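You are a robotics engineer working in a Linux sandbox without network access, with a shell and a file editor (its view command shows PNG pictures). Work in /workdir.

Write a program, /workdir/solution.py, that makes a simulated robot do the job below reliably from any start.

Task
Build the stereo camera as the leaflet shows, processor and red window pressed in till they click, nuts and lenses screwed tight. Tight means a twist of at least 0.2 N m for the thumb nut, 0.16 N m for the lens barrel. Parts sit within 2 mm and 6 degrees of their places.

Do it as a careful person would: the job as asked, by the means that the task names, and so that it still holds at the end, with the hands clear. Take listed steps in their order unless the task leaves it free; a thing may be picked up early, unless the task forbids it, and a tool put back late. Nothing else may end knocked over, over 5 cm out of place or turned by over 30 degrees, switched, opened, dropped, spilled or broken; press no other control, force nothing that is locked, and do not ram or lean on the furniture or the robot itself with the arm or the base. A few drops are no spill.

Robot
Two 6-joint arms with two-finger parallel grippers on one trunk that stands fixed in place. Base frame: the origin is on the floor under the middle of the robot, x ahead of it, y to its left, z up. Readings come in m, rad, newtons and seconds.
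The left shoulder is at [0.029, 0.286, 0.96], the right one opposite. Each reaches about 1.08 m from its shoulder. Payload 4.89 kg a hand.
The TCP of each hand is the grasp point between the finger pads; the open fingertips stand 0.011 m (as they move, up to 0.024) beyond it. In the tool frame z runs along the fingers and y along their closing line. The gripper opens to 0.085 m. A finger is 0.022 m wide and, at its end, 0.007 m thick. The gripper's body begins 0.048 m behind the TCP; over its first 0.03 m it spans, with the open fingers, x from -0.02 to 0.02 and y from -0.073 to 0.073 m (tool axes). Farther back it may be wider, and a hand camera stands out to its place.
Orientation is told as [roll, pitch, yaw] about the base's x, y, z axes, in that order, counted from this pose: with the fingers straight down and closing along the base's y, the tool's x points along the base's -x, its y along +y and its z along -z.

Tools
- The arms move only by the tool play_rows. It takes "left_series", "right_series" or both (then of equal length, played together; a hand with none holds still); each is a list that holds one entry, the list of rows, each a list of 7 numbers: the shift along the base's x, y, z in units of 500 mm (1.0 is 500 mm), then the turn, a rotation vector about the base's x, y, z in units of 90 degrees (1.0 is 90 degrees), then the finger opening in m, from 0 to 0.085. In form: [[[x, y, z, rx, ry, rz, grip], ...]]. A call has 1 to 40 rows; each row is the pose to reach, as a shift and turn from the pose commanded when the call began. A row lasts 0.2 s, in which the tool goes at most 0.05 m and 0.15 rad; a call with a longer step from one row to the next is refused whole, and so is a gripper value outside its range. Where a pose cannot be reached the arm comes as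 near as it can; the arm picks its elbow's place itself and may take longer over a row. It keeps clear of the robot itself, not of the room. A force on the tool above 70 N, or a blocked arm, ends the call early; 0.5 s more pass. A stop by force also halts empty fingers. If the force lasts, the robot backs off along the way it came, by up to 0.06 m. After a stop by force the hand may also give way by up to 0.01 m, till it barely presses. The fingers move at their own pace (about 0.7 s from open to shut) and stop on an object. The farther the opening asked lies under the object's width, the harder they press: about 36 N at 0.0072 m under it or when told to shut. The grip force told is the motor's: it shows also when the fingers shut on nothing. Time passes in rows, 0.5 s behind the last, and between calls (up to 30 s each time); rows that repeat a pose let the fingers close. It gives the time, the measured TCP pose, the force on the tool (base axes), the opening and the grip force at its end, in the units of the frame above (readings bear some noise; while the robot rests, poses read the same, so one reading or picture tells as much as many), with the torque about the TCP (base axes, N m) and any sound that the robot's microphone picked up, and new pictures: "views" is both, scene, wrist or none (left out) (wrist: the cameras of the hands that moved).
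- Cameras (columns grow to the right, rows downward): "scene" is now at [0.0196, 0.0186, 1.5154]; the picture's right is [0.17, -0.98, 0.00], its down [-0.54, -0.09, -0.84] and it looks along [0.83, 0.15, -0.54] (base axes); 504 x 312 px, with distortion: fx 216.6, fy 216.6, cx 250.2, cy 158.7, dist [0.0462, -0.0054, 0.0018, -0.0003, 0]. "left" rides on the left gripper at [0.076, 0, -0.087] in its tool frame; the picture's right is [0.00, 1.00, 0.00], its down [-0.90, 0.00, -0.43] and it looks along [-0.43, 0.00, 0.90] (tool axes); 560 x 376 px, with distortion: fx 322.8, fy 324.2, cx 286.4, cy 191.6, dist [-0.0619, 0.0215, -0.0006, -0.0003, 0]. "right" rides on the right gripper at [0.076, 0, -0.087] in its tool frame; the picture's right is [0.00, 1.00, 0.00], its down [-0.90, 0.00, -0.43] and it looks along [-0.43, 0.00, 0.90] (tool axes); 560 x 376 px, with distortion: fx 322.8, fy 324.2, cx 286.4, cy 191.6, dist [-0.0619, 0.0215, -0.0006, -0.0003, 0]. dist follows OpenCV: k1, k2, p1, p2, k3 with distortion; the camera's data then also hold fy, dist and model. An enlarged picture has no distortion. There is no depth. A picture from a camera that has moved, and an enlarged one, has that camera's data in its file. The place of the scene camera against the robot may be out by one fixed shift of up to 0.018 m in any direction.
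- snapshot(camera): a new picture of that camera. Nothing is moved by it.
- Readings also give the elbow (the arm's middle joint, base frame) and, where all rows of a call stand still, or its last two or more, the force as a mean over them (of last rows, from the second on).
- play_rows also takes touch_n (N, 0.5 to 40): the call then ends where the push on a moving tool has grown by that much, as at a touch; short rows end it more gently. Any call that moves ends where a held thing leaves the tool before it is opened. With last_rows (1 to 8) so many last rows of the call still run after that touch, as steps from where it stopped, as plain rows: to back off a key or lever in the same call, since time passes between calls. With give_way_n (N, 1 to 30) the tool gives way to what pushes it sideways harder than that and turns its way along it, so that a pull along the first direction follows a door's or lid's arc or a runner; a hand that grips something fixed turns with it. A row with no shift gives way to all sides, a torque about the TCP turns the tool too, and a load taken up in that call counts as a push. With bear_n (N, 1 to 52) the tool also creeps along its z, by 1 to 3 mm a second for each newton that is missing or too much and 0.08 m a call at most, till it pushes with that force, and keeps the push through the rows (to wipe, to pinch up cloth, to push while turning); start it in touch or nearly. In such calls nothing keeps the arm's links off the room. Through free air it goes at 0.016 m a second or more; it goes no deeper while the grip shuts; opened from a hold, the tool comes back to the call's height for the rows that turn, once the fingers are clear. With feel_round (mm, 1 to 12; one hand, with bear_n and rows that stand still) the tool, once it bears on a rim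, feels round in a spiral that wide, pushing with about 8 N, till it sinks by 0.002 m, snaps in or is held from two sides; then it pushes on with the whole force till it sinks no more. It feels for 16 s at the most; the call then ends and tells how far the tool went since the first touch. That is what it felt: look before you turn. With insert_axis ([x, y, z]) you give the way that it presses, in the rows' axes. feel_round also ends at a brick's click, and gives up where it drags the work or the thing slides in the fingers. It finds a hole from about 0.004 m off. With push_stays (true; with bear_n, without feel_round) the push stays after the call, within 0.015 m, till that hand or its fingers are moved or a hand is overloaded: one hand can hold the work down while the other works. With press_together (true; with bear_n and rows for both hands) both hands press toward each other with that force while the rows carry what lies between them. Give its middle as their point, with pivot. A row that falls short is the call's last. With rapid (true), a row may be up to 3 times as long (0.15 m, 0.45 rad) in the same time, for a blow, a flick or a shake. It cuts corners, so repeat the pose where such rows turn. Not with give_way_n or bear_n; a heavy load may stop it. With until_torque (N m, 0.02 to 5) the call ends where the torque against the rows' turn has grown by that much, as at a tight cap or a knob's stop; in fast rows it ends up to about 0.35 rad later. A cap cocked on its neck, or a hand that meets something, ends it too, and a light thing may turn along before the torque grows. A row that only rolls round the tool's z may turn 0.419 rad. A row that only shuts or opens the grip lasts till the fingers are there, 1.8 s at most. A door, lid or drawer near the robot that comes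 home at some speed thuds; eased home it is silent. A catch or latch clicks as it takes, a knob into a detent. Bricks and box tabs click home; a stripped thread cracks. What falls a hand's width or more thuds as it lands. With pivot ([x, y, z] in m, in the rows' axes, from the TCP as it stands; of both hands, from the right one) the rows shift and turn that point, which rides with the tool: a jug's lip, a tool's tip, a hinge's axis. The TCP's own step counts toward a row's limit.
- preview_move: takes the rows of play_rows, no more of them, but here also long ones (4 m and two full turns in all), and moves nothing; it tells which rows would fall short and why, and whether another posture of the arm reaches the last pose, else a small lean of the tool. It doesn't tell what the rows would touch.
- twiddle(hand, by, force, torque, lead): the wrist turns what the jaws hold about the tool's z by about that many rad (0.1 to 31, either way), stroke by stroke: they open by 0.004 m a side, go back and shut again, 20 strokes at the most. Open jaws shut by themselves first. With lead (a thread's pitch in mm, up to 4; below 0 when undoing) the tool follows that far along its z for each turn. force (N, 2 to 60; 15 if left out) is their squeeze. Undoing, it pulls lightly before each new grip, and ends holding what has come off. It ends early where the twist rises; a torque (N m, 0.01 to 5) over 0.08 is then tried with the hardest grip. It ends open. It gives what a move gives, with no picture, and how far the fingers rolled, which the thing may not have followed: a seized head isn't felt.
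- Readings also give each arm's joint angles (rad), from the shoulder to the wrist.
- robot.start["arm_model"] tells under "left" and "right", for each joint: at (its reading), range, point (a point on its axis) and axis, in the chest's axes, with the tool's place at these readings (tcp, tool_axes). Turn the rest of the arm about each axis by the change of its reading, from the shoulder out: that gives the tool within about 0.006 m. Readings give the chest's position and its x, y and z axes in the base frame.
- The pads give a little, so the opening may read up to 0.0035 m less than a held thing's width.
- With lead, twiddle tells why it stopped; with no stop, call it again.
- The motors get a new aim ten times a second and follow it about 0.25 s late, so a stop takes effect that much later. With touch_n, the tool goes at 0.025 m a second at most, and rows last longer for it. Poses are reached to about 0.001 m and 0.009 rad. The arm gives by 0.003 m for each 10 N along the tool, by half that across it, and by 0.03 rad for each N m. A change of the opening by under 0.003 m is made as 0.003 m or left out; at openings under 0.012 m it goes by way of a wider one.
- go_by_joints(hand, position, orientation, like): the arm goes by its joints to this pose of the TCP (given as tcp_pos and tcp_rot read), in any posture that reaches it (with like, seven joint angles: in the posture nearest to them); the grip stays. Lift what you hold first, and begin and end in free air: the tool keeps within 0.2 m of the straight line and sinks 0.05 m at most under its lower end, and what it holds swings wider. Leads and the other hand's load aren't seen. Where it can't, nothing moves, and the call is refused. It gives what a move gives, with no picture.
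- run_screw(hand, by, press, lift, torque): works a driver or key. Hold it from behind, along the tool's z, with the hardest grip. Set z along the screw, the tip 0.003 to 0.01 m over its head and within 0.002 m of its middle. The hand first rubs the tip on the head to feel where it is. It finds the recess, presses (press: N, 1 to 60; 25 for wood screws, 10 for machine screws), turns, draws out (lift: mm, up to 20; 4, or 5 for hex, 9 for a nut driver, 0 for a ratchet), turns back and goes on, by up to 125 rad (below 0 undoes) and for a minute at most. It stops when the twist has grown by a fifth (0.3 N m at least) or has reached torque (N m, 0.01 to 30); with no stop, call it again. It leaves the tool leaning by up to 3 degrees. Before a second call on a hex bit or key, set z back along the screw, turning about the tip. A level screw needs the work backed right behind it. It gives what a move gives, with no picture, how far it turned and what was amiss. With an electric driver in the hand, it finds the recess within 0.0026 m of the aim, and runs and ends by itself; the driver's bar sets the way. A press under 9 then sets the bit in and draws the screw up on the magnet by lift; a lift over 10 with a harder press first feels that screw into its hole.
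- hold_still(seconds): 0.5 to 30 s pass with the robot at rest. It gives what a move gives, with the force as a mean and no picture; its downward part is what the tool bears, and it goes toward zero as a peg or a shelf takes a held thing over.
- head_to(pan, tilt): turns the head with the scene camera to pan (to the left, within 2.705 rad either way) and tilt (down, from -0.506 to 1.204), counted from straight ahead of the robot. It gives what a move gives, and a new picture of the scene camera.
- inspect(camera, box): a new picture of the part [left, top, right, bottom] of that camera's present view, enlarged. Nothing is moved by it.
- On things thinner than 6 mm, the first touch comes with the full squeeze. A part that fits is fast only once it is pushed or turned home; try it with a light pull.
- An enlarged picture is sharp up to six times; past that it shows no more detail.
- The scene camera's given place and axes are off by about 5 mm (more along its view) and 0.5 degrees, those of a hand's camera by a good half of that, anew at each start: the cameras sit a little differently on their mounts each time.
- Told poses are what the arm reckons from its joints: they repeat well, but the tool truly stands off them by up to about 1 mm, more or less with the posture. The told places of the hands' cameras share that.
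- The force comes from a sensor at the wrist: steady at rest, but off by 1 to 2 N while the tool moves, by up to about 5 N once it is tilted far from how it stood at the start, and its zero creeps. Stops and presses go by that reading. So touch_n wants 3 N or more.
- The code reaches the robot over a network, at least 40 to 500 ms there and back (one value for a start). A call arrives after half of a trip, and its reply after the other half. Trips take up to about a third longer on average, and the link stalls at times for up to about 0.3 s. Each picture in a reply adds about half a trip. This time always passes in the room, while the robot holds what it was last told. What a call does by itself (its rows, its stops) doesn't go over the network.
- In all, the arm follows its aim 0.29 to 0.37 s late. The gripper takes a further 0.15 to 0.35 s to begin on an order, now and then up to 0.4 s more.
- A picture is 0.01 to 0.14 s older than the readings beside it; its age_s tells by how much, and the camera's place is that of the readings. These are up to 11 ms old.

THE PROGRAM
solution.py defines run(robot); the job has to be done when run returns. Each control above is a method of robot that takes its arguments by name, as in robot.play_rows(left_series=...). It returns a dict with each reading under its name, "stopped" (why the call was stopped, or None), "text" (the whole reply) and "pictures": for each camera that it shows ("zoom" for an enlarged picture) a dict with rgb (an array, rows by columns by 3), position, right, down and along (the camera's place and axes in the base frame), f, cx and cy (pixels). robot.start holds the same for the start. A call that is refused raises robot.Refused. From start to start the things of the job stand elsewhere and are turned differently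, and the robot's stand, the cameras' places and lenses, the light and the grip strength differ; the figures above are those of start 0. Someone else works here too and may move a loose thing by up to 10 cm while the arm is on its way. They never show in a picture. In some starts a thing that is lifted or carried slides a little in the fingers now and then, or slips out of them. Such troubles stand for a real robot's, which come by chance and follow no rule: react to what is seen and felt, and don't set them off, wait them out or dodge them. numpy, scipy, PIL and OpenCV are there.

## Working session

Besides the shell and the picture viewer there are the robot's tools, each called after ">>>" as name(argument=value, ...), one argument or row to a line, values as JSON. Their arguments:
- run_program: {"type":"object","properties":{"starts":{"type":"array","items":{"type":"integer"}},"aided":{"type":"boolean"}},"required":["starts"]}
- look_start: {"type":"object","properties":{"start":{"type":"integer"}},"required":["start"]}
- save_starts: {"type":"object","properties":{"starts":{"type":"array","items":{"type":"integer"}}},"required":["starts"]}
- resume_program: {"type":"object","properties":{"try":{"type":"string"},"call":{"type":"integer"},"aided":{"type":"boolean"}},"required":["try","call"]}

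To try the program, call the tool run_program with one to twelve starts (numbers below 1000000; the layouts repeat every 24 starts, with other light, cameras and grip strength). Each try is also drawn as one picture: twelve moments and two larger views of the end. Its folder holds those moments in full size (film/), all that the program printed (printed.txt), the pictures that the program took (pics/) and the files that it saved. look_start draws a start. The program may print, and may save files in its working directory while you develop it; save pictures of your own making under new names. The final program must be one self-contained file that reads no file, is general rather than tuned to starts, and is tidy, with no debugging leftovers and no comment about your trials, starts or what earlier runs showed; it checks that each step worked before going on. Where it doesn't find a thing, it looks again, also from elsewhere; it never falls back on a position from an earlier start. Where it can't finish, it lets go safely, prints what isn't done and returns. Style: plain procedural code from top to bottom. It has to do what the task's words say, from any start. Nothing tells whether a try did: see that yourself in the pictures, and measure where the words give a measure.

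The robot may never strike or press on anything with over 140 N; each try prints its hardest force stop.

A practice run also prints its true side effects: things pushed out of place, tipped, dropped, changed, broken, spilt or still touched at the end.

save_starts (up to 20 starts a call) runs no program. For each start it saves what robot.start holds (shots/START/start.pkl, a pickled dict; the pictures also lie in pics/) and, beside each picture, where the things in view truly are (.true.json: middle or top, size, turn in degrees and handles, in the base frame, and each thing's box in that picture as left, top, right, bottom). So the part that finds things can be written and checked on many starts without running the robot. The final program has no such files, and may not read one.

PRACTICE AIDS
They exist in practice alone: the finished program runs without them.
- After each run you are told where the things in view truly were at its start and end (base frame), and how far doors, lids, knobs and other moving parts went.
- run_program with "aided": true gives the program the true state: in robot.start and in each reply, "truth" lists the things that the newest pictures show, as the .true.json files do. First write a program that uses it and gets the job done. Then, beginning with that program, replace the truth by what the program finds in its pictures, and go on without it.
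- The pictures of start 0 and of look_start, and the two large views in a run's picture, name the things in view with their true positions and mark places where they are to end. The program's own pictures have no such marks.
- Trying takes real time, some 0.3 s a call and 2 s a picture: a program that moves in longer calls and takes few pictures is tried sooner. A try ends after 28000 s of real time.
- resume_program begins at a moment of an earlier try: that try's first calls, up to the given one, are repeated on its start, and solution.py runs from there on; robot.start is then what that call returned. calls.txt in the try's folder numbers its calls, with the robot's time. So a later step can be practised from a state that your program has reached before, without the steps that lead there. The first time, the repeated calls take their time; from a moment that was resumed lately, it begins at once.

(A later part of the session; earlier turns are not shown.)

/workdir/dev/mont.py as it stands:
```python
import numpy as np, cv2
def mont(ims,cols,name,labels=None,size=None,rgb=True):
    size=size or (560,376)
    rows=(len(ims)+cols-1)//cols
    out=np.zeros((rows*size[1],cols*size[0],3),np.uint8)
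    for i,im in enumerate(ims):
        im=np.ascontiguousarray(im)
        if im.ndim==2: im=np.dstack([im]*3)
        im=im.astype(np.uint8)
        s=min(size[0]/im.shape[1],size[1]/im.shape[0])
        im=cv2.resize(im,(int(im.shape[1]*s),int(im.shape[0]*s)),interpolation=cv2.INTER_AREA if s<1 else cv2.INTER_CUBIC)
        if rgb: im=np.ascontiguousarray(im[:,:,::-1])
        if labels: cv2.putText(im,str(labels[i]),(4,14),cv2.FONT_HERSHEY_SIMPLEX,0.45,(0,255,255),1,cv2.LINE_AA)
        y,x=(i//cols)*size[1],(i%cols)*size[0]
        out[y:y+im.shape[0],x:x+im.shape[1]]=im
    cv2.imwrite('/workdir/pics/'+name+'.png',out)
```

```bash
cd /workdir; cat src/50_plan.py src/60_handle.py
```

```text
# ---------------------------------------------------------------- Choosing hand, hold and place

FINGER_ROOM = 16        # how much wider than a part the fingers come down around it
RELEASE_ROOM = 6        # and how much wider they open to let go of it
HIGHEST = TABLE + 130   # the TCP has to get this high over any place that it works at


def box_points(boxes, step):
    return np.concatenate([np.stack(np.meshgrid(*(np.linspace(a, b, int(abs(b - a) / step) + 2)
                                                  for a, b in zip(*box))), -1).reshape(-1, 3) for box in boxes])


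@cache
def hand_points(opening):
    boxes = finger_boxes(opening)
    return np.vstack([box_points(boxes[:2], 4), box_points(boxes[2:], 8), box_points(BODY_BOXES, 15)])


def gaps(points, solids):
    """How far each solid lies from the nearest of the points."""
    return heights_over(solids, points).max(1).min(1)


def stretch_left(hand, point, turned=DOWN):
    """How far the arm stays short of its full stretch with the tool over the point."""
    return posture(hand, frame((*point[:2], HIGHEST) - turned[:3, 3]) @ turned)[0]


def strain(hand, pose, opening, solids):
    """How awkward a pose of the tool is: infinite where the arm can't take it or the hand would touch something."""
    slack, _, roll = posture(hand, pose)
    slack = min(slack, stretch_left(hand, pose[:3, 3], pose))
    if slack < 4 or abs(roll) > 2.85:
        return np.inf
    points = carry(pose, hand_points(opening))
    points = points[points[:, 2] < max(TABLE + 85, points[:, 2].min() + 1)]
    room = gaps(points, solids[gaps(pose[None, :3, 3], solids) < norm(points - pose[:3, 3], axis=1).max() + 12])
    if np.any(room < 0.5) or points[:, 2].min() < TABLE + 1:
        return np.inf
    return 0.5 * abs(roll) + 20 / slack + np.sum(6 / (room[room < 12] + 2) - 6 / 14)


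def cheapest(ways):
    """The possible ones of these ways, by the cost that each begins with."""
    return sorted((way for way in ways if way[0] < np.inf), key=lambda way: way[0])


def holds(kind, pitch, roll):
    """The poses of the tool, in the part's frame, with which it can hold the upright part. To reach farther
    it can lean about its closing line (pitch) and across it (roll)."""
    model = PARTS[kind]
    leaning = 4 + 4 * np.sin(abs(pitch)) + (model["width"] / 2 + 2) * np.sin(abs(roll))
    fingertip = frame((-7 * np.sign(pitch), 0, tip_reach(model["width"]))) @ DOWN
    return [frame((x, 0, leaning if pitch or roll else model["grip_at"]), yaw * Z)
            @ frame(turn=roll * X) @ frame(turn=pitch * Y) @ fingertip
            for yaw in model["grip_yaws"] for x in ((0, -25, 25) if model["long"] else (0,))]


def takes(thing, start, room=FINGER_ROOM, leans=((0, 0),)):
    """The ways to take the thing at the start, the least awkward first: (cost, hand, hold)."""
    solids, opening = solids_around(thing), PARTS[thing["kind"]]["width"] + room
    return cheapest((strain(hand, start @ hold, opening, solids) + 4 * abs(pitch) + 8 * abs(roll)
                     + 0.04 * abs(carry(hold, 22 * Z)[0]), hand, hold)
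                    for pitch, roll in leans for hold in holds(thing["kind"], pitch, roll) for hand in SIDES)


def leaning_takes(thing):
    rolls = (0, 0.15, -0.15, 0.3, -0.3) if thing["kind"] in ("cover", "processor") else (0,)
    return takes(thing, thing["pose"], leans=[(pitch, roll) for pitch in grid([0.61], 0.15)[:, 0] for roll in rolls])


def alike(kind, pose):
    """The poses in which the part is the same as in this one."""
    return [pose @ frame(turn=turn * Z) for turn in np.arange(0, 2 * pi - 0.01, PARTS[kind]["period"] or pi / 12)]


def direct_way(thing, start, goal):
    """The least awkward way to take the thing from start to goal in one upright hold: (cost, hand, hold, goal)."""
    model, solids, ways = PARTS[thing["kind"]], solids_around(thing), []
    options = takes(thing, start)
    for side in SIDES:
        for cost, hand, hold in [option for option in options if option[1] == side][:24 if model["period"] else 3]:
            ways += [(cost + strain(hand, end @ hold, model["width"] + RELEASE_ROOM, solids)
                      + 0.15 * abs(coordinates(hand, end @ hold) - coordinates(hand, start @ hold))[6], hand, hold, end)
                     for end in alike(thing["kind"], goal)]
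    return min(ways, key=lambda way: way[0], default=(np.inf, None, None, None))


def room_map(thing, turned):
    """For each cell of the map: how much bare table there would be around the thing there, turned as in this pose."""
    bare, footprint = bench["bare"].copy(), np.zeros((31, 31), np.uint8)
    for other in things:
        if other is not thing:
            block_out(bare, other)
    corners = PARTS[thing["kind"]]["corners"] @ turned[:2, :3].T
    cv2.fillConvexPoly(footprint, cv2.convexHull(np.round(15 + corners / CELL).astype(np.int32)), 1)
    return cv2.erode(CELL * (cv2.distanceTransform(bare, cv2.DIST_L2, 5) - 1), footprint, borderValue=0)


def free_spots(thing, toward):
    """Poses in which the thing would stand free on the table, the roomiest and least out of the way first."""
    places, spots = CELLS[::2, ::2].reshape(-1, 3), []
    detour = norm(places - thing["pose"][:3, 3], axis=1) + 1.2 * norm(places - toward, axis=1)
    for turn in grid([pi / 2], pi / 12)[:, 0] if PARTS[thing["kind"]]["period"] else [0]:
        yaw = yaw_of(thing["pose"]) + turn
        room = room_map(thing, frame(turn=yaw * Z))[::2, ::2].ravel()
        spots += [(way / 100 + 60 / gap + abs(turn), place, yaw)
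                  for way, gap, place in zip(detour, room, places) if gap > 12]
    return (frame(place, yaw * Z) for _, place, yaw in cheapest(spots))


def stopover(thing, hand, hold, toward, suits=lambda spot: True):
    """A free spot where this hold can set the thing down and that suits what is to come, if there is one."""
    solids, opening = solids_around(thing), PARTS[thing["kind"]]["width"] + FINGER_ROOM
    spots = (spot for spot in free_spots(thing, toward)
             if stretch_left(hand, spot[:3, 3]) > 20 and suits(spot) and strain(hand, spot @ hold, opening, solids) < 4)
    return next(spots, None)


def turning_holds(thing, tilt):
    """The holds that can take a fallen part as it lies and put it down at this tilt from upright, with the
    fingertips clear of what is under it both times: (cost, hold, width, the part's pose over the new spot)."""
    model, floor = PARTS[thing["kind"]], hull(thing)[:, 2].min()
    core = np.outer(np.arange(*ends_of(model["solids"][0])) + 0.5, Z)
    for yaw in np.arange(4) * pi / 2 if thing["kind"] == "processor" else model["grip_yaws"]:
        turned = frame(turn=yaw * Z)
        width, tips = width_of(model["solids"][0], turned[:3, 1]), carry(turned, grid((12, 0, 20), 1.5) + 15 * Z)
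        laid = frame(turn=tilt * Y) @ inv(turned) @ frame(-model["height"] / 2 * Z)
        laid = raised(laid, -carry(laid, model["corners"])[:, 2].min())
        for lean in grid([1.16], 0.115)[:, 0]:
            fingers = turned @ frame(turn=(lean - tilt) * Y)
            slope, steepness = (thing["pose"] @ fingers)[2, 1:3]
            if steepness < 0.4 or abs(slope) > 0.5:
                continue
            on_pad = (core - tips[:, None]) @ fingers[:3, :3]
            contact = np.sum((np.abs(on_pad[..., 0]) < 9.5) & (on_pad[..., 2] > 1.5), 1)
            merit = np.minimum(contact, 12) - 0.1 * np.abs(on_pad[..., 0].mean(1))
            corners = tips[:, None] + carry(fingers, [(x, s * (width / 2 + 14), 0) for x in (11, -11) for s in (1, -1)])
            merit *= (corners[..., 2].min(1) > 2.5) & (carry(laid, corners)[..., 2].min(1) > 1.5)
            height = carry(thing["pose"], corners)[..., 2].min(1) - floor
            for best in {np.argmax(merit * (height > margin)) for margin in (1.5, 6, 11)}:
                if merit[best] > 3.5 and height[best] > 1.5:
                    cost = 30 / merit[best] + lean ** 2 + np.arccos(min(steepness, 1)) ** 2 + 6 * abs(slope)
                    yield cost, frame(tips[best]) @ fingers @ frame(tip_reach(width) * Z) @ DOWN, width, laid


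def way_up(thing):
    """How to put a fallen part down upright, or at least nearer to that, if there is a way: (hand, hold, opening,
    new pose). It is put down with the hand leaning sideways, so that the wrist keeps clear of the table."""
    lying, solids = np.arccos(min(thing["pose"][2, 2], 1)), solids_around(thing)
    for tilts in ((0,), (pi / 2, -pi / 2), (pi,))[:1 + (lying > 0.6) + (lying > 2.2)]:
        options = [option for tilt in tilts for option in turning_holds(thing, tilt)]
        for room in (FINGER_ROOM, FINGER_ROOM / 2):
            ways = cheapest((cost + strain(hand, thing["pose"] @ hold, width + room, solids), hand, hold, width, laid)
                            for cost, hold, width, laid in options for hand in SIDES)
            for _, hand, hold, width, laid in ways[:4]:
                for yaw in (pi / 2, -pi / 2):
                    stand_in = dict(thing, pose=frame(thing["pose"][:3, 3], yaw * Z))
                    spot = stopover(stand_in, hand, laid @ hold, (720, 240 * SIDES[hand], TABLE))
                    if spot is not None:
                        return hand, hold, width + room, spot @ laid
    return None


# ---------------------------------------------------------------- Getting about

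def route(hand, goal):
    """The poses of the tool from here to the goal that take its load round other things rather than over them."""
    load, ends = hands[hand]["load"], [aim(hand), goal]
    if not load:
        return ends
    first, last = (end @ hands[hand]["in_hand"] for end in ends)
    tight = np.minimum(room_map(load, first), room_map(load, last)) < 5
    nodes = [cell for cell in CELLS[::4, ::4][~tight[::4, ::4]] if all(stretch_left(hand, cell, end) > 40 for end in ends)]
    nodes = np.array([first[:3, 3], last[:3, 3], *nodes])[:, :2]
    cells = cells_at(np.linspace(nodes[:, None], nodes, 40))
    lengths = norm(nodes[:, None] - nodes, axis=2) * (1 + 10 * tight[cells[..., 1], cells[..., 0]].mean(0))
    before, path = shortest_path(lengths + 60, indices=0, return_predecessors=True)[1], [1]
    while path[0]:
        path.insert(0, before[path[0]])
    covered = np.cumsum(norm(np.diff(nodes[path], axis=0), axis=1))
    start, end = (coordinates(hand, pose) for pose in ends)
    for node, share in zip(path[1:-1], covered / (covered[-1] + 1e-9)):
        aside = nodes[node] - nodes[0] - share * (nodes[1] - nodes[0])
        ends.insert(-1, frame((*aside, 0)) @ pose_at(start + share * (end - start)))
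    return ends


def clear_height(hand, stations):
    """The height of the TCP at which the hand and its load pass over all that is near the way through these poses."""
    load, leaning = hands[hand]["load"], max(station[2, 2] for station in stations) > -0.99
    way = np.concatenate([np.linspace(a[:3, 3], b[:3, 3], 30) for a, b in zip(stations, stations[1:] + stations[-1:])])
    reach = max(160 if leaning else 70, PARTS[load["kind"]]["radius"] + 45 if load else 0)
    top = max([TABLE + 10] + [hull(thing)[:, 2].max() for thing in things
                              if thing is not load and distance_to(thing, way) < reach])
    if not load:
        return top + 55
    corners = carry(hands[hand]["in_hand"], PARTS[load["kind"]]["corners"])
    return top + (28 if leaning else 12) - min((corners @ station[2, :3]).min() for station in stations)


def go(hand, goal, pace=45):
    """A move through free air, which nothing should stop."""
    if not move(hand, goal, pace):
        raise Setback(f"the {hand} arm was stopped: {bench['readings']['stopped']}")


def cross(hand, goal):
    """Goes up, across and down to the goal."""
    stations, pace = route(hand, goal), 18 if hands[hand]["load"] else 45
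    level = clear_height(hand, stations)
    for index, station in enumerate(stations):
        if station[2, 3] < level - 1 or 0 < index < len(stations) - 1:
            go(hand, raised(station, max(0, level - station[2, 3])), pace)
    go(hand, goal, pace)


def park(hand):
    cross(hand, frame((470, 430 * SIDES[hand], TABLE + 230)) @ DOWN)
    hands[hand]["out"] = False


def travel(hand, goal):
    """Crosses to the goal once the other arm has made room."""
    for other in SIDES:
        if other != hand and hands[other]["out"]:
            park(other)
    hands[hand]["out"] = True
    cross(hand, goal)


def rise_over(hand, x, y, height=260, yaw=0):
    """Takes the camera high over this place; far places are looked at from nearer by, with the hand leaning."""
    place = frame((np.clip(x, 600, 820), np.clip(y, -520, 520), TABLE + height), -0.25 * (x > 780) * Y)
    travel(hand, place @ frame(turn=yaw * Z) @ DOWN)
    if hands[hand]["opening"] < 85:
        set_fingers(hand, 85)


def hand_for(pose):
    return "left" if pose[1, 3] > 0 else "right"


# ---------------------------------------------------------------- Searching

def seek(kind, place):
    """Looks from three sides for a part that may lie anyhow around the place, and notes it if it is there."""
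    hand, (x, y), views = hand_for(place), place[:2, 3], []
    for yaw in (-1.7, 0, 1.7):
        rise_over(hand, x - 25 * np.cos(yaw), y - 25 * np.sin(yaw), 170, yaw)
        views.append(zoom(hand, (x, y, TABLE + 15), max(80, 1.2 * PARTS[kind]["radius"])))
    thing = make_out(kind, views, place)
    if thing is None:
        return
    if thing["pose"][2, 2] > 0.99:
        seat = inv(bench["work"]) @ thing["pose"] if "work" in bench else None
        if height_of(thing) < 3:
            thing["pose"] = upright(thing["pose"], TABLE)
        elif seat is not None and any(is_in_place(kind, seat, step) for step in STEPS):
            thing["seat"] = upright(seat, seat[2, 3])
    things.append(thing)


def is_in_place(kind, seat, step):
    """Whether a part in this pose on the back plate sits as the step would put it."""
    period = PARTS[kind]["period"]
    turn = wrap(yaw_of(seat) * 2 * pi / period) * period / (2 * pi) if period else 0
    return (step["kind"] == kind and norm(seat[:2, 3] - (step["x"], 0)) < 2 and abs(turn) < 0.1
            and step["home"] - 2 < seat[2, 3] < step["rest"] + 1.5)


def scan(hand, x, y, height=260, wanted=None):
    """Looks at the table from over this place. While a part of the wanted kind is missing, whatever lies
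    there and is no upright part is looked at closely."""
    rise_over(hand, x, y, height)
    for place in look_around(hand):
        if wanted and missing(wanted):
            seek(wanted, place)


def survey(shift=0, wanted=None):
    """Looks over the whole table within reach, or until a part of the wanted kind is found."""
    for hand in sorted(SIDES, key=lambda hand: not hands[hand]["out"]):
        for x, y in ((660, 400), (660, 230), (660, 70), (810, 70), (810, 230), (810, 400)):
            if not loose(wanted):
                scan(hand, x - shift / 4, SIDES[hand] * y + shift, 260 + abs(shift) / 2, wanted)


def hunt(kind, last):
    """Looks for a part around the pose in which it was lost. What seems to stand just there is looked at closely."""
    scan(hand_for(last), last[0, 3] - 60, last[1, 3], wanted=kind)
    for thing in loose(kind):
        if norm((thing["pose"] - last)[:2, 3]) < 6:
            forget(thing)
    if missing(kind):
        seek(kind, last)


# ---------------------------------------------------------------- Taking and putting down

def hover(hand, thing, hold, opening):
    """Brings the opened fingers over the thing."""
    hands[hand]["opening"] = opening
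    travel(hand, raised(thing["pose"] @ hold, np.ptp(hull(thing)[:, 2]) + 10))


def grip(hand, thing, hold):
    """Lowers the fingers around the thing and shuts them on it."""
    goal, width = thing["pose"] @ hold, width_of(PARTS[thing["kind"]]["solids"][0], hold[:3, 1])
    go(hand, raised(goal, np.ptp(hull(thing)[:, 2])))
    if not move(hand, goal, 4, touch_n=6):
        if tool(hand)[2, 3] > goal[2, 3] + 3:
            lose(thing)
            raise Setback(f"the fingers met something beside the {name_of(thing)}")
        move(hand, raised(tool(hand), 1), 4)
    set_fingers(hand, 0)
    if not -2.5 < gap_of(hand) - width < 7:
        lose(thing)
        raise Setback(f"the fingers missed the {name_of(thing)}")
    hands[hand].update(load=thing, in_hand=inv(tool(hand)) @ thing["pose"])


def pick(hand, thing, hold):
    """Measures an upright part from above, grips it and measures how it sits in the fingers."""
    hover(hand, thing, hold, PARTS[thing["kind"]]["width"] + FINGER_ROOM)
    if not locate(thing, close_up(hand, thing, 14)):
        lose(thing)
        raise Setback(f"the {name_of(thing)} is not where it was")
    grip(hand, thing, hold)
    pose, share = measure(thing, close_up(hand, thing, 3), thing["pose"], 3, 0.05, 0.2)
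    if share > 0.4:
        thing["pose"] = pose
    hands[hand].update(in_hand=inv(tool(hand)) @ thing["pose"], share=max(share, 0.5))


def check_hold(hand):
    thing = hands[hand]["load"]
    pose, share = measure(thing, close_up(hand, thing, 3), thing["pose"], 2, 0.03, tilt=0.01)
    slide = twist(inv(thing["pose"]) @ pose)
    if norm(slide[:3]) > 0.6 or norm(slide[3:]) > 0.02 or share < 0.65 * hands[hand]["share"]:
        raise Setback(f"the {name_of(thing)} has slid in the fingers")


def set_down(hand, spot):
    """Lowers the load on to the spot by feel, lets go and rises clear of it."""
    thing = hands[hand]["load"]
    travel(hand, raised(spot @ inv(hands[hand]["in_hand"]), 12))
    move(hand, raised(aim(hand), -18), 1.5, touch_n=4)
    let_go(hand, FINGER_ROOM)
    rise = np.ptp(hull(thing)[:, 2]) + 10
    if fallen(thing):
        lose(thing)
    else:
        thing["pose"] = upright(thing["pose"], TABLE)
    go(hand, raised(aim(hand), rise), 10)


def relay(thing, toward, suits):
    """Moves the thing to a free spot on the table that suits, and tells whether there was a way to."""
    for _, hand, hold in takes(thing, thing["pose"])[:1] or leaning_takes(thing)[:8]:
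        spot = stopover(thing, hand, hold, toward, suits)
        if spot is not None:
            pick(hand, thing, hold)
            set_down(hand, spot)
            return True
    return False


def make_room(thing, pose):
    """Moves the loose part that stands nearest to the thing, in this pose, out of the way."""
    others = [(distance_to(dict(thing, pose=pose), hull(other)), other)
              for other in things if other is not thing and other["seat"] is None]
    gap, other = min(others, key=lambda entry: entry[0], default=(np.inf, None))
    if gap > 60 or not relay(other, other["pose"][:3, 3], lambda spot: norm((spot - other["pose"])[:3, 3]) > 50):
        raise Setback(f"neither hand can get at the {name_of(thing)} or its place")


def turn_up(thing):
    """Takes up a fallen part and puts it down more upright, to be looked at again."""
    way = way_up(thing)
    if way is None:
        lose(thing)
        raise Setback(f"neither hand can get at the fallen {name_of(thing)}")
    hand, hold, opening, spot = way
    hover(hand, thing, hold, opening)
    grip(hand, thing, hold)
    set_down(hand, spot)
    lose(thing)


def recover():
    """Looks for the parts that were lost, and stands up those that have fallen over or on to something."""
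    for _ in range(6):
        while bench["lost"]:
            hunt(*bench["lost"].popitem())
        lying = [thing for thing in things if fallen(thing)]
        if not lying:
            return
        turn_up(lying[0])
    raise Setback(f"the {name_of(lying[0])} does not stay upright")


def find(kind):
    """The loose parts of this kind; if none is known, the table is searched again from other places."""
    recover()
    for shift in (0, 70, -70):
        if not loose(kind):
            survey(shift, kind)
            recover()
    if not loose(kind):
        raise Setback(f"no {PARTS[kind]['name']} is to be seen")
    return loose(kind)


def fetch(kind, goal):
    """Takes up a part of this kind with a hand and hold that can put it at the goal. Where it stands too far
    for that, it is first brought nearer. Gives the hand and the pose, alike to the goal, to put the part in."""
    for _ in range(4):
        ways = [(direct_way(thing, thing["pose"], goal), thing) for thing in find(kind)]
        (cost, hand, hold, end), thing = min(ways, key=lambda way: (way[0][0], norm((way[1]["pose"] - goal)[:3, 3])))
        if cost < np.inf:
            pick(hand, thing, hold)
            return hand, end
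        able = {hand for end in alike(kind, goal)[:2] for _, hand, _ in takes(thing, end, RELEASE_ROOM)}
        if not able:
            make_room(thing, goal)
        elif not relay(thing, goal[:3, 3], lambda spot: any(stretch_left(hand, spot[:3, 3]) > 25 for hand in able)):
            make_room(thing, thing["pose"])
    raise Setback(f"no way was found to bring the {PARTS[kind]['name']} to its place")
```

```bash
cd /workdir; cat src/70_build.py; cat dev/b_rec.py; cat dev/dbg.py; cat dev/mk.py; cat dev/rt.sh dev/tr.sh; cat /tmp/t5.py
```

```text
# ---------------------------------------------------------------- Building in

NUDGES = ((0, 0, 0), (0.7, 0, 0), (-0.7, 0, 0), (0, 0.7, 0), (0, -0.7, 0))


def base_of(step):
    """The part that this step's part goes into."""
    if step["kind"] == "filter":
        return built("board", step["x"])
    return built("cover" if step["kind"] in ("window", "lens") else "plate", 0)


def find_work(hand):
    """Looks from high up for where the camera lies now."""
    top = built("cover", 0) or built("plate", 0)
    for yaw in (0, 1.5, -1.5):
        rise_over(hand, *top["pose"][:2, 3] - 60 * frame(turn=yaw * Z)[:2, 0], 200, yaw)
        view = zoom(hand, top["pose"][:3, 3], 240)
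        if locate(top, view) or locate(top, view, 120, 0.7):
            return


def sight_place(hand, step, end):
    """Holds the part just beside its place, so that the camera can measure what it goes into."""
    over = raised(end, step["over"] - step["rest"] + 15) @ inv(hands[hand]["in_hand"])
    if step["kind"] == "cover":
        inward = np.sign(end[:3, 1] @ (hands[hand]["shoulder"] - end[:3, 3])) * end[:3, 1]
        aside, point, radius = frame(80 * inward) @ over @ frame(-45 * X), carry(over, 70 * X), 90
    else:
        aside, point, radius = over @ frame(-(PARTS[step["kind"]]["radius"] + 18) * X), end[:3, 3], 42
    travel(hand, raised(aside, max(0, clear_height(hand, [aside]) - aside[2, 3])))
    if not locate(base_of(step), zoom(hand, (*point[:2], end[2, 3]), radius)):
        raise Setback(f"the {name_of(base_of(step))} is not where it was")


def insert(step):
    """Brings the step's part, lowers it into its place by feel and lets go. Gives the hand, which stays there."""
    hand, end = fetch(step["kind"], bench["work"] @ frame((step["x"], 0, step["rest"])))
    thing, seat = hands[hand]["load"], inv(bench["work"]) @ end
    short = 1 if step["kind"] in PRESSED else 0
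    sight_place(hand, step, end)
    check_hold(hand)
    for nudge in NUDGES:
        goal = upright(bench["work"] @ frame(nudge) @ seat, TABLE + step["rest"]) @ inv(hands[hand]["in_hand"])
        goal = upright(goal @ DOWN, goal[2, 3]) @ DOWN
        over = raised(goal, step["over"] - step["rest"])
        go(hand, raised(over, max(aim(hand)[2, 3] - over[2, 3], 3)), 18)
        if move(hand, raised(over, 3), 4, touch_n=6):
            move(hand, over, 4, touch_n=6)
        check_hold(hand)
        move(hand, raised(goal, short or -2), 1.2, touch_n=4)
        if height_of(thing) > step["rest"] + short + 1.4:
            bear(hand, 5)
        if height_of(thing) < step["entered"]:
            let_go(hand, RELEASE_ROOM)
            thing["seat"] = seat
            return hand
        go(hand, raised(aim(hand), over[2, 3] + 3 - aim(hand)[2, 3]), 4)
    raise Setback(f"the {name_of(thing)} does not go into its place")


def confirm(hand, step, height):
    """Lifts the hand and makes sure that the step's part sits in its place, at this height."""
    thing = built(step["kind"], step["x"])
    model = PARTS[thing["kind"]]
    hands[hand]["opening"] = max(hands[hand]["opening"], model["width"] + RELEASE_ROOM)
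    go(hand, raised(aim(hand), model["height"] + 8), 10)
    set_fingers(hand, model["width"] + 30)
    view = zoom(hand, thing["pose"][:3, 3] + model["height"] / 2 * Z, min(model["radius"] + 28, 70))
    if step["kind"] != "cover":
        locate(base_of(step), view, 12)
    place = bench["work"] @ frame((step["x"], 0, height), yaw_of(thing["seat"]) * Z)
    pose, share = measure(thing, view, place, 4, tilt=0.01)
    off = twist(inv(place) @ pose)
    if share < 0.5 or norm(off[:3]) > 1.6 or norm(off[3:]) > 0.07:
        lose(thing)
        raise Setback(f"the {model['name']} does not sit right")
    thing.update(pose=pose, seat=inv(bench["work"]) @ place)


def come_over(thing):
    """Brings a hand over a part that is built in, measures it there and gives the hand."""
    model, options = PARTS[thing["kind"]], takes(thing, thing["pose"], RELEASE_ROOM)
    if not options:
        raise Setback(f"neither hand can get at the {model['name']}")
    _, hand, hold = options[0]
    hover(hand, thing, hold, model["width"] + FINGER_ROOM)
    if not locate(thing, close_up(hand, thing, 14)):
        lose(thing)
        raise Setback(f"the {model['name']} is no longer in its place")
    return hand


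def down_at(hand, point):
    """The tool straight down at the point, turned as it is now."""
    return frame(point, yaw_of(aim(hand) @ DOWN) * Z) @ DOWN


def press(hand, thing):
    """Pushes the part home with the shut fingertips, harder each time, until it clicks."""
    top = down_at(hand, carry(thing["pose"], (PRESSED[thing["kind"]] + tip_reach(0)) * Z))
    set_fingers(hand, 0)
    go(hand, raised(top, 7), 10)
    move(hand, raised(top, -3), 1.2, touch_n=3)
    for force in (20, 32, 45):
        bear(hand, force)
        if bench["clicked"]:
            break
    go(hand, raised(aim(hand), 10), 4)
    if not bench["clicked"]:
        raise Setback(f"the {name_of(thing)} has not clicked")


def stroke(hand, thing, angle, pace, torque, push=0):
    """Takes a new grip on the part and turns it clockwise by the angle, following its thread and bearing down
    with the push, as a share of the grip. Tells whether the twist rose to the torque before the end."""
    model = PARTS[thing["kind"]]
    point = carry(thing["pose"], (model["grip_at"] + tip_reach(model["width"]) + (3 if push else 0)) * Z)
    if spin(hand, down_at(hand, point), angle / 2, 0.4):
        raise Setback(f"the fingers met something beside the {model['name']}")
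    set_fingers(hand, 0)
    if abs(gap_of(hand) - model["width"]) > 2.5:
        raise Setback(f"the fingers missed the {model['name']}")
    bearing = {"bear_n": push * float(reading(hand, "finger_force"))} if push else {}
    stopped = spin(hand, raised(aim(hand), -0.4), -angle / 2, pace, PITCH, until_torque=torque, **bearing)
    set_fingers(hand, model["width"] + 8)
    if stopped and "torque" not in stopped:
        raise Setback(f"the {hand} arm was stopped: {stopped}")
    return bool(stopped)


def screw(hand, thing, step):
    """Runs the part down its thread and tightens it, bearing down so that the camera does not turn along."""
    model, tight = PARTS[thing["kind"]], SCREWED[thing["kind"]]
    grip = down_at(hand, carry(thing["pose"], (model["grip_at"] + tip_reach(model["width"])) * Z))
    set_fingers(hand, model["width"] + 8)
    go(hand, raised(grip, model["height"]), 10)
    if not move(hand, grip, 4, touch_n=6):
        raise Setback(f"the fingers met something beside the {model['name']}")
    for _ in range(int((step["rest"] - step["home"]) / PITCH) + 7):
        stiff = stroke(hand, thing, 5.4, 0.4, 0.1)
        thing["seat"][2, 3] = max(thing["seat"][2, 3] - PITCH * (2.7 - roll_of(hand)) / (2 * pi), step["home"])
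        update(thing, upright(thing["pose"], TABLE + thing["seat"][2, 3]))
        if stiff and any(stroke(hand, thing, 0.7, 0.05, tight + 0.02, 0.3) for _ in range(3)):
            stroke(hand, thing, 0.55, 0.07, tight + 0.12, 0.3)
            return
    raise Setback(f"the {model['name']} does not get tight")


def carry_out(step):
    thing = built(step["kind"], step["x"])
    if thing is None:
        bench["clicked"] = False
        hand = insert(step)
        confirm(hand, step, step["rest"])
        thing = built(step["kind"], step["x"])
    else:
        hand = come_over(thing)
    if step["kind"] in PRESSED:
        press(hand, thing)
        confirm(hand, step, step["home"])
    if step["kind"] in SCREWED:
        screw(hand, thing, step)
        confirm(hand, step, step["home"])
        find_work(hand)


# ---------------------------------------------------------------- The job

def set_up(robot):
    bench.update(robot=robot, readings=robot.start, bare=np.zeros(CELLS.shape[:2], np.uint8), lost={}, clicked=False)
    for hand in SIDES:
        picture = robot.start["pictures"][hand]
        axes = Rotation.from_matrix(np.column_stack([picture["right"], picture["down"], picture["along"]]))
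        shoulder = np.add(robot.start["chest position"], robot.start["arm_model"][hand]["point"][0])
        hands[hand] = {"aim": tool(hand), "load": None, "opening": 85, "out": True, "shoulder": 1000 * shoulder,
                       "mount": inv(tool(hand)) @ frame(1000 * np.array(picture["position"]), axes.as_rotvec()),
                       "f": picture["f"], "centre": np.array([picture["cx"], picture["cy"]]),
                       "size": np.array(picture["rgb"].shape[1::-1])}


def look_over_table():
    for hand, side in SIDES.items():
        for y in (300, 200, 100):
            travel(hand, frame((680, side * y, TABLE + 210)) @ DOWN)
            if calibrate(hand):
                break
    survey()


def stretch_to_spare(pose):
    """How far the nearer arm stays short of its full stretch at the farthest place on a back plate that lies so."""
    return min(max(stretch_left(hand, carry(pose, step["x"] * X)) for hand in SIDES) for step in STEPS)


def lay_out_plate():
    """The camera is built where the back plate lies, unless that is too far off."""
    plate = find("plate")[0]
    if stretch_to_spare(plate["pose"]) < 25:
        relay(plate, plate["pose"][:3, 3], lambda spot: stretch_to_spare(spot) > 60)
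        plate = find("plate")[0]
    if stretch_to_spare(plate["pose"]) < 5:
        raise Setback("the back plate cannot be brought within reach")
    plate["seat"] = np.eye(4)
    update(plate, plate["pose"])


def free_hands():
    """Puts what a hand holds down on the table, or opens it from around what is fast."""
    for hand in SIDES:
        load = hands[hand]["load"]
        if load:
            spot = stopover(load, hand, inv(hands[hand]["in_hand"]), load["pose"][:3, 3])
            if spot is None:
                raise Setback(f"there is no room to put the {name_of(load)} down")
            set_down(hand, spot)
        elif hands[hand]["opening"] == 0:
            set_fingers(hand, gap_of(hand) + 8)


def take_stock():
    """After a setback: frees the hands, looks again at where it happened and at the work, and sets things right."""
    last = [tool(hand) for hand in SIDES if hands[hand]["out"]]
    free_hands()
    if "work" in bench:
        find_work(hand_for(bench["work"]))
    if last and not bench["lost"]:
        scan(hand_for(last[0]), last[0][0, 3] - 60, last[0][1, 3])
    recover()


def persist(action, *arguments):
    """Tries the action again after each setback, and tells whether it came off."""
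    for attempt in range(8):
        try:
            if attempt:
                take_stock()
            action(*arguments)
            return True
        except Setback as setback:
            print("Setback:", setback)
    return False


def withdraw():
    free_hands()
    for hand in SIDES:
        park(hand)


def run(robot):
    set_up(robot)
    undone = list(STEPS)
    if persist(look_over_table) and persist(lay_out_plate):
        while undone and persist(carry_out, undone[0]):
            undone.pop(0)
    persist(withdraw)
    if undone:
        print("Not done:", ", ".join(PARTS[step["kind"]]["name"] for step in undone))
    else:
        print("The stereo camera is built.")
def attempt():
    try: take_stock(); return True
    except Setback as e: print('Setback',e)
def body(robot):
    rng=np.random.default_rng(int(abs(robot.start['left_tcp_pos'][0])*1e4)+SEED)
    if not things: look_over_table(); lay_out_plate()
    covered=built('cover',0) is not None
    for kind in KINDS:
        def drop():
            things_=find(kind); thing=things_[rng.integers(len(things_))]
            onwork=rng.random()<ONWORK or kind in ('cover','board')
            ways=takes(thing,thing['pose'],leans=((0,0),) if onwork else ((0.5,0),(-0.5,0)))
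            if onwork:
                x=[s['x'] for s in STEPS if s['kind']==kind]; at=carry(bench['work'],(rng.choice(x)+rng.uniform(-22,22),rng.uniform(-35,35),0))
                ways=[w for w in ways if stretch_left(w[1],at)>10]
            if not ways: say('no way',kind); return
            _,hand,hold=ways[0]
            pick(hand,thing,hold)
            if onwork:
                g=down_at(hand,at)
                if kind=='cover':
                    gs=[frame(at-bench['work'][:3,3],(0,0,0))@bench['work']@frame(turn=(rng.uniform(-.4,.4)+f)*Z)@hold for f in (0,pi)]
                    g=min(gs,key=lambda g:abs(posture(hand,g)[2]))
                g[2,3]=clear_height(hand,[g]); travel(hand,g)
            else:
                go(hand,raised(aim(hand),45),18); a=aim(hand)
                up=np.sign(a[2,0])
                g=a@frame(turn=(rng.uniform(1.0,1.5) if up<0 else -rng.uniform(0.9,1.1))*Y*-1)
                if g[2,2]>-0.35: g=a@frame(turn=(rng.uniform(1.0,1.4) if up<0 else -rng.uniform(0.9,1.1))*Y)
                go(hand,raised(g,-10),18)
            say('=== DROP',kind,onwork,thing['pose'][:3,3])
            let_go(hand,FINGER_ROOM); lose(thing)
        try: drop()
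        except Setback as e: print('Setback in drop',e)
        ok=any(attempt() for _ in range(3)); print(kind,'recovered' if ok and not missing(kind) else 'NOT recovered')
        if not ok: break
    persist(withdraw)
SEED=0; ONWORK=0.5; KINDS=('processor','projector','board','filter','nut','window','lens','cover')


# ---- dev logging
import pickle,time as _time
np.set_printoptions(suppress=True,linewidth=220,precision=2)
SHOT=[0]; CALLS=[0]; LOG=[]; OUT=open('trace.txt','w'); QUIET=[0]
def say(*a): print('[%4.0f c%d]'%(bench['readings']['t'],CALLS[0]),*a,file=OUT,flush=True)
_print=print
def print(*a,**k):
    if 'file' not in k: say('>>>',*a)
    _print(*a,**k)
def overlay(name,view,pts):
    im=(255*(np.clip(view['image'],0,255)/255)**0.75).astype(np.uint8)
    im=cv2.resize(im,None,fx=1.5,fy=1.5,interpolation=cv2.INTER_CUBIC)
    for p in pts: cv2.circle(im,tuple(((p+0.5)*24-8).astype(int)),18,(255,255,0),-1,cv2.LINE_AA,4)
    cv2.imwrite('v%03d_%s.jpg'%(SHOT[0],name),im[:,:,::-1]); SHOT[0]+=1
def small(v): return dict(v,image=cv2.imencode('.jpg',v['image'].round().astype(np.uint8),[cv2.IMWRITE_JPEG_QUALITY,97,cv2.IMWRITE_JPEG_SAMPLING_FACTOR,cv2.IMWRITE_JPEG_SAMPLING_FACTOR_444])[1])
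_measure=measure; TRIED=[]
def measure(thing,view,pose0,*a,**k):
    pose,share=_measure(thing,view,pose0,*a,**k)
    if QUIET[0]: TRIED.append((thing['kind'],share,pose,view)); return pose,share
    d=twist(inv(pose0)@pose); e=shown(thing,pose,view)
    say('   see',SHOT[0],thing['kind'],'share %.2f n %d'%(share,len(e)),'d',d[:3],np.degrees(d[3:]),'at',pose[:3,3])
    LOG.append(dict(shot=SHOT[0],kind=thing['kind'],view=small(view),pose0=pose0,pose=pose,edges=e.astype(np.float32),share=share,args=(a,k),others=[(t['kind'],t['pose'].copy()) for t in things if t is not thing]))
    overlay(thing['kind'],view,project(view,carry(pose,e[:,0]))[0])
    return pose,share
_identify=identify
def identify(hand,view,place,length):
    QUIET[0]=1; TRIED.clear(); r=_identify(hand,view,place,length); QUIET[0]=0
    at=place[:2,3]
    if TRIED:
        T=sorted(TRIED,key=lambda t:-t[1]); k,s,p,v=T[0]
        say('  blob',SHOT[0],at.round(),round(length),'->',r and r['kind'],r and r['pose'][:2,3],r and '%.0f'%np.degrees(yaw_of(r['pose'])),[(t[0],round(float(t[1]),2)) for t in T[:3]])
        LOG.append(dict(shot=SHOT[0],kind='blob',hand=hand,view=small(v),wide=small(view),place=place,tried=[t[:3] for t in T],others=[(t['kind'],t['pose'].copy()) for t in things]))
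        overlay('blob_'+k,v,project(v,carry(p,shown({'kind':k,'seat':None},p,v)[:,0]))[0])
    return r
def st(hand):
    r=bench['readings']; load=hands[hand]['load']
    return 'p %s F %s T %s gap %.1f/%.0f %s %s %s'%(tool(hand)[:3,3],reading(hand,'wrist_force'),reading(hand,'ft_torque'),gap_of(hand),reading(hand,'finger_force'),(r['stopped'] or '')[:80].replace('stopped in ','').replace('the force on the tool changed by as much as was asked','touch'),r['text'].partition('heard:')[2][:40].strip(),'load %s'%(inv(bench['work'])@load['pose'])[:3,3] if load and 'work' in bench else '')
_call=call; TRUTH={}
def call(control,**a):
    r=_call(control,**a); CALLS[0]+=1
    for t in r.get('truth') or []: TRUTH[(t['name'],round(t['centre'][0],2),round(t['centre'][1],2))]=(CALLS[0],t)
    if control=='play_rows':
        hand='left' if 'left_series' in a else 'right'; o={k:v for k,v in a.items() if 'series' not in k}
        if r['stopped'] or 'heard' in r['text'] or 'bear_n' in o or 'until_torque' in o: say('     ',hand,o,st(hand),'roll %.2f'%roll_of(hand))
    return r
def truths(since=3):
    return [(t['name'][:9],*[int(round(1000*c)) for c in t['centre']],int(t['yaw']),int(t.get('tilt',0))) for c,t in TRUTH.values() if c>CALLS[0]-since]
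_confirm=confirm
def confirm(hand,step,h):
    try: _confirm(hand,step,h)
    finally: say('   truth',truths(1))
_look=look_around
def look_around(hand):
    c=CALLS[0]; r=_look(hand)
    if r: say('   odd',[p[:2,3].round().tolist() for p in r])
    if 'work' in bench: say('   truth',truths(CALLS[0]-c))
    return r
def tiltof(q): return np.degrees(np.arccos(np.clip(q[2,2],-1,1)))
_ba=best_attitude; FITS=[]
def best_attitude(thing,views,point,att):
    r=_ba(thing,views,point,att); FITS.append((point,*r)); return r
_mo=make_out
def make_out(kind,views,place):
    FITS.clear(); t=_time.process_time(); r=_mo(kind,views,place); mid=PARTS[kind]['height']/2*Z
    say('  make_out',SHOT[0],kind,place[:2,3].round(),'%.0fs'%(_time.process_time()-t),' '.join('%s(%.2f t%.0f %s)'%('*' if r and q is r['pose'] else '',s,tiltof(q),carry(q,mid).round()) if s else '-' for p,s,q in FITS))
    tr=[t for t in truths(1) if np.hypot(t[1]-place[0,3],t[2]-place[1,3])<110 and not any(norm(t[1:3]-o['pose'][:2,3])<4 for o in things)]; say('   truth',tr)
    LOG.append(dict(shot=SHOT[0],kind='seek',what=kind,views=[small(v) for v in views],place=place,things=[dict(t) for t in things],truth=tr,pose=r and r['pose']))
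    for v in views: overlay('seek_'+kind,v,project(v,carry(r['pose'],shown(r,r['pose'],v)[:,0]))[0] if r else [])
    return r
_way_up=way_up
def way_up(thing):
    t=_time.process_time(); r=_way_up(thing)
    if r is None:
        LOG.append(dict(kind='noway',thing=dict(thing),things=[dict(t) for t in things if t is not thing],bare=bench['bare'].copy(),hands=pickle.dumps(hands))); return r
    hand,hold,opening,spot=r
    say('way_up',thing['kind'],hand,'tilt %.0f -> %.0f'%(tiltof(thing['pose']),tiltof(spot)),'tool z',(thing['pose']@hold)[:3,2],(spot@hold)[:3,2],'opening',opening,'spot',spot[:3,3],'%.0fs'%(_time.process_time()-t)); return r
_route=route
def route(hand,goal):
    r=_route(hand,goal)
    if len(r)>2: say('   route',[p[:2,3].round().astype(int).tolist() for p in r])
    return r
def traced(name,show=lambda *a:''):
    f=globals()[name]
    def g(*a,**k):
        say(name,show(*a)); t=_time.process_time(); return f(*a,**k)
    globals()[name]=g
traced('pick',lambda hand,t,hold:(hand,t['kind'],t['pose'][:2,3],'lean %.2f'%np.arccos(min(1,-hold[2,2])),'posture',np.array(posture(hand,t['pose']@hold))))
traced('set_down',lambda hand,spot:(hand,spot[:2,3],'%.0f'%np.degrees(yaw_of(spot))))
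traced('survey',lambda *a:a); traced('take_stock'); traced('look_around',lambda h:(h,tool(h)[:3,3])); traced('make_room',lambda t,p:t['kind']); traced('confirm',lambda h,s,z:(s['kind'],z))
traced('let_go',lambda h,r:st(h))
_forget=forget
def forget(t): say('forget',t['kind'],t['pose'][:3,3]); _forget(t)
_calibrate=calibrate
def calibrate(hand):
    m=hands[hand]['mount']; r=_calibrate(hand); say('calibrate',hand,r,twist(inv(m)@hands[hand]['mount'])*[1,1,1,1e3,1e3,1e3]); return r
def save(name):
    pickle.dump(dict(hands=hands,things=things,call=CALLS[0],bench={k:v for k,v in bench.items() if k not in ('robot','readings')}),open('state_%s.pkl'%name,'wb'))
def restore(robot,blob):
    import base64,zlib
    s=pickle.loads(zlib.decompress(base64.b64decode(blob))); bench.update(s['bench'],robot=robot,readings=robot.start); things[:]=s['things']; hands.update(s['hands']); CALLS[0]=s['call']
    if 'left_tcp_pos' not in robot.start:
        bench['readings']=robot.hold_still(seconds=0.5); CALLS[0]+=1
_carry_out=carry_out
def carry_out(step):
    i=[k for k,s in enumerate(STEPS) if s is step][0]
    say('=== step',i,step['kind'],step['x']); save('%02d_c%d'%(i,CALLS[0])); _carry_out(step)
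_lay=lay_out_plate
def lay_out_plate():
    say('found',len(things),sorted((t['kind'],*t['pose'][:2,3].round().astype(int).tolist()) for t in things)); cv2.imwrite('bare.png',255*bench['bare'].T); save('found_c%d'%CALLS[0]); _lay()
_run=run
def run(robot):
    try:
        if 'BLOB' in globals(): restore(robot,BLOB); body(robot)
        elif 'body' in globals(): set_up(robot); body(robot)
        else: _run(robot)
    finally: say('cpu %.0f'%_time.process_time()); pickle.dump(LOG,open('log.pkl','wb'))
def rest_from(i):
    undone=STEPS[i:]
    while undone and persist(carry_out,undone[0]): undone.pop(0)
    persist(withdraw); print('undone',len(undone))
# mk.py [clean | BODY.py [state.pkl]]
import sys,base64,glob,pickle,zlib
parts=sorted(glob.glob('/workdir/src/[0-9]*.py'))
s=''.join(open(p).read() for p in parts)
a=sys.argv[1:]
if a!=['clean']:
    s+=open('/workdir/dev/dbg.py').read()
    if a: s+=open(a[0]).read()
    if len(a)>1:
        b=open(a[1],'rb').read(); s+='\nBLOB=%r\n'%base64.b64encode(zlib.compress(b)).decode(); print('call',pickle.loads(b)['call'])
open('/workdir/solution.py','w').write(s)
compile(s,'solution.py','exec')
#!/bin/bash
W=${W:-210} /workdir/dev/tr.sh $1 | awk '/found/{f=1} f' | grep -E "make_out|way_up|DROP|>>>| truth|odd|TOUCH|=== step" | awk '/make_out/{m=1;print;next} / truth/{if(m)print; m=0; next} {m=0;print}'
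#!/bin/bash
# tr.sh RUN : compact trace
sed -E 's/row [0-9]+ \([a-z]+ hand\): the torque grew by the amount asked; the commanded[a-z ]*/TRIG/; s/row [0-9]+ \([a-z]+ hand\): the force on the tool changed by as much as was( a| as| ask)? */TOUCH /; s/, \[0.[0-9]+, 0.[0-9]+, 0.7[0-9]+\]//g; s/\(.front co., [0-9.-]+\), //; s/array//g; s/  +/ /g; s/([0-9]\.[0-9]{2})[0-9]+/\1/g' /workdir/runs/$1/trace.txt | cut -c1-${W:-200}
exec(open('/workdir/dev/off.py').read())
e=[e for e in load('034_start27') if e['kind']=='noway'][0]
things[:]=e['things']+[e['thing']]; thing=e['thing']; bench['bare']=e['bare']; hands.update(pickle.loads(e['hands']))
print(thing['pose'])
solids=solids_around(thing)
for tilt in (0,pi/2,-pi/2):
    op=list(turning_holds(thing,tilt)); print(tilt,len(op))
    for room in (16,8):
        w=cheapest((c+strain(h,thing['pose']@hold,wd+room,solids),h,hold) for c,hold,wd,l in op for h in SIDES); print(room,len(w))
```

```bash
cd /workdir; cat /tmp/ed.py; cat dev/off.py; cat dev/vs.py; W=220 dev/tr.sh 034_start28 | head -70
```

```text
def sub(path,a,b,n=1):
    s=open(path).read(); assert s.count(a)>=1,(path,a); 
    if n==1: assert s.count(a)==1,(path,a,s.count(a))
    open(path,'w').write(s.replace(a,b))
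H,M,V,A,L,S,P,D,B=['/workdir/src/'+n+'.py' for n in '00_head 10_models 20_vision 30_arm 40_look 45_survey 50_plan 60_handle 70_build'.split()]
# offline access to the program's functions and logged views
import glob,pickle,sys,numpy as np
np.set_printoptions(suppress=True,linewidth=220,precision=2)
src=''.join(open(p).read() for p in sorted(glob.glob('/workdir/src/[0-9]*.py')))
exec(compile(src,'src','exec'))
def load(run): return pickle.load(open(f'/workdir/runs/{run}/log.pkl','rb'))
def big(v): return dict(v,image=cv2.imdecode(v['image'],1).astype(np.float32))
def stage(e):
    global tool,gap_of
    tool=lambda h:e['tool']; gap_of=lambda h:e['gap']
    things[:]=[{'kind':k,'pose':p,'seat':None} for k,p in e['others']]
    return big(e['view'])
import sys,glob,cv2
sys.path.insert(0,'/workdir/dev')
from mont import mont
d=sys.argv[1]; fs=sorted(glob.glob(f'/workdir/runs/{d}/v*.jpg'))
sel=sys.argv[2:]
if sel and sel[0].isdigit(): fs=[f for f in fs if str(int(f.split('/v')[-1][:3])) in sel]
elif sel: fs=[f for f in fs if any(s in f.split('/')[-1] for s in sel)]
cols=2 if len(fs)<=4 else 3 if len(fs)<=9 else 4
mont([cv2.imread(f) for f in fs],cols,'m1',[f.split('/')[-1] for f in fs],size={2:(750,500),3:(560,376),4:(450,300)}[cols],rgb=False)
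[ 6 c4] calibrate left True [ 0.51 1.03 -6.09 2.83 2.91 2.6 ]
[ 12 c8] calibrate right True [ 1.82 -0.99 -3.71 1.69 -5.69 -2.17]
[ 12 c8] survey ()
[ 14 c9] look_around ('right', ([ 659.7, -399.7, 1000.2]))
[ 14 c11] blob 0 [ 654. -154.] 42 -> board [ 656.29 -146.9 ] 28 [('board', 0.99), ('board', 0.78), ('nut', 0.68)]
[ 14 c12] blob 1 [ 781. -106.] 37 -> window [ 782.14 -104.48] -0 [('window', 1.0), ('nut', 0.39), ('filter', 0.37)]
[ 14 c13] blob 2 [ 736. -150.] 25 -> nut [ 734.85 -152.48] 0 [('nut', 0.99), ('processor', 0.26), ('lens', 0.25)]
[ 20 c14] look_around ('right', ([ 660. , -230. , 999.3]))
[ 20 c16] blob 3 [ 886. -193.] 29 -> filter [ 889.14 -193.28] -0 [('filter', 1.0), ('window', 0.25), ('nut', 0.23)]
[ 23 c17] look_around ('right', ([659.9, -70.1, 999.5]))
[ 23 c19] blob 4 [927. 10.] 59 -> lens [919.22 9.24] -0 [('lens', 0.96), ('nut', 0.38), ('processor', 0.31)]
[ 23 c20] blob 5 [720. 179.] 30 -> filter [721.85 180.99] -0 [('filter', 1.0), ('projector', 0.27), ('lens', 0.24)]
[ 23 c21] blob 6 [616. 36.] 22 -> projector [615.82 35.35] 0 [('projector', 1.0), ('lens', 0.28), ('filter', 0.27)]
[ 28 c22] look_around ('right', ([809.8, -69.9, 999.8]))
[ 30 c24] look_around ('right', ([ 810.1, -229.8, 1000.4]))
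[ 33 c26] look_around ('right', ([ 809.6, -400.6, 1000.3]))
[ 39 c29] look_around ('left', ([659.7, 400.4, 999.7]))
[ 39 c31] blob 7 [685. 242.] 42 -> board [687.97 238.16] -16 [('board', 0.99), ('board', 0.78), ('nut', 0.62)]
[ 39 c32] blob 8 [630. 465.] 39 -> processor [631.15 466.67] 15 [('processor', 0.79), ('processor', 0.36), ('lens', 0.29)]
[ 39 c33] blob 9 [801. 303.] 49 -> lens [796.64 305.89] -0 [('lens', 0.96), ('processor', 0.27), ('processor', 0.25)]
[ 39 c34] blob 10 [737. 300.] 25 -> nut [735.71 301.66] 0 [('nut', 0.94), ('filter', 0.24), ('window', 0.24)]
[ 44 c35] look_around ('left', ([659.8, 230.2, 999.9]))
[ 44 c37] blob 11 [923. 260.] 252 -> cover [916.78 263.08] 77 [('cover', 0.88), ('cover', 0.72), ('plate', 0.17)]
[ 48 c38] look_around ('left', ([ 659.7, 69.6, 1000.3]))
[ 48 c40] blob 12 [803. 147.] 328 -> None None None [('plate', 0.47), ('plate', 0.42), ('cover', 0.22)]
[ 48 c40] odd [[803.0, 147.0]]
[ 52 c41] look_around ('left', ([810.4, 70.2, 999.6]))
[ 54 c43] look_around ('left', ([ 809.9, 230.1, 1000.7]))
[ 57 c45] look_around ('left', ([ 810.3, 400.6, 1000.2]))
[ 57 c46] found 12 [('board', 656, -147), ('board', 688, 238), ('cover', 917, 263), ('filter', 722, 181), ('filter', 889, -193), ('lens', 797, 306), ('lens', 919, 9), ('nut', 735, -152), ('nut', 736, 302), ('processor', 
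[ 57 c46] survey (0, 'plate')
[ 59 c47] look_around ('left', ([659.7, 399.5, 999.6]))
[ 62 c49] look_around ('left', ([659.9, 230. , 999.9]))
[ 64 c51] look_around ('left', ([660.2, 69.7, 999.6]))
[ 64 c53] blob 13 [802. 147.] 327 -> None None None [('plate', 0.49), ('plate', 0.36), ('cover', 0.21)]
[ 64 c53] odd [[802.0, 147.0]]
[ 79 c59] make_out 14 plate [802. 147.] 14s -
[ 79 c59] truth [('back plat', 798, 115, 752, -96, 0)]
[ 98 c60] look_around ('left', ([ 810.3, 69.7, 1000. ]))
[ 100 c62] look_around ('left', ([ 809.8, 230.2, 1000.6]))
[ 103 c64] look_around ('left', ([809.4, 400.2, 999.8]))
[ 109 c67] look_around ('right', ([ 660.3, -399.4, 1000.5]))
[ 111 c69] look_around ('right', ([ 660. , -229.8, 999.9]))
[ 114 c71] look_around ('right', ([660.1, -70.2, 999.8]))
[ 116 c73] look_around ('right', ([810.3, -70.1, 999.7]))
[ 119 c75] look_around ('right', ([ 810.3, -230.6, 1000.6]))
[ 121 c77] look_around ('right', ([ 810.4, -400.4, 999.8]))
[ 121 c78] survey (70, 'plate')
[ 124 c79] look_around ('right', ([ 642.4, -330.1, 1035.1]))
[ 126 c81] look_around ('right', ([ 642.6, -159.4, 1035.1]))
[ 129 c83] look_around ('right', ([ 642.5, 0. , 1035.1]))
[ 129 c85] blob 17 [808. 111.] 256 -> plate [795.43 113.74] -97 [('plate', 0.96), ('plate', 0.64), ('cover', 0.18)]
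[ 129 c86] blob 18 [852. 192.] 75 -> None None None [('processor', 0.0), ('processor', 0.0), ('board', 0.0)]
[ 129 c86] odd [[852.0, 192.0]]
[ 129 c86] pick ('left', 'processor', ([631.15, 466.67]), 'lean 0.50', 'posture', ([157.68, 0.53, 1.26]))
[ 140 c90] see 19 processor share 0.98 n 103 d [0.68 0.02 0.05] [0.01 0.01 0.19] at [631.81 466.86 740.05]
[ 146 c94] see 20 processor share 0.83 n 24 d [0.07 0.27 0. ] [-0.06 -0. 0.63] at [631.8 467.14 740.05]
[ 151 c96] === DROP processor False [625.26 492.73 782.92]
[ 151 c96] let_go p [630.9 472. 805.8] F [ 0.7 -0.1 0.7] T [-0.01 0.09 0. ] gap 16.0/30 load [-356.95 -212.28 44.21]
[ 153 c97] forget processor [625.26 492.73 782.92]
[ 153 c97] take_stock 
[ 161 c101] see 21 plate share 0.94 n 374 d [-1.51 1.15 0.1 ] [0.09 0.03 0.23] at [796.75 115.11 740.1 ]
[ 165 c102] look_around ('left', ([ 599.6, 492.9, 1000. ]))
[ 165 c104] blob 22 [645. 504.] 43 -> None None None [('processor', 0.46), ('processor', 0.36), ('lens', 0.29)]
[ 165 c104] odd [[824.0, 309.0], [645.0, 504.0]]
[ 165 c104] truth [('back plat', 798, 115, 752, -96, 0), ('sensor bo', 689, 239, 747, 164, 0), ('filter ce', 724, 182, 747, 113, 0), ('sensor bo', 658, -148, 747, -152, 0), ('filter ce', 892, -193, 747, -105, 0), ('dot p
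[ 179 c110] make_out 23 processor [824. 309.] 3s 
[ 179 c110] truth []
[ 199 c116] make_out 26 processor [645. 504.] 73s (0.39 t34 [641. 506. 758.]) *(0.70 t180 [643. 504. 750.]) - (0.37 t180 [637. 505. 750.]) - - - -
[ 199 c116] truth [('processor', 644, 504, 749, -102, 180)]
```

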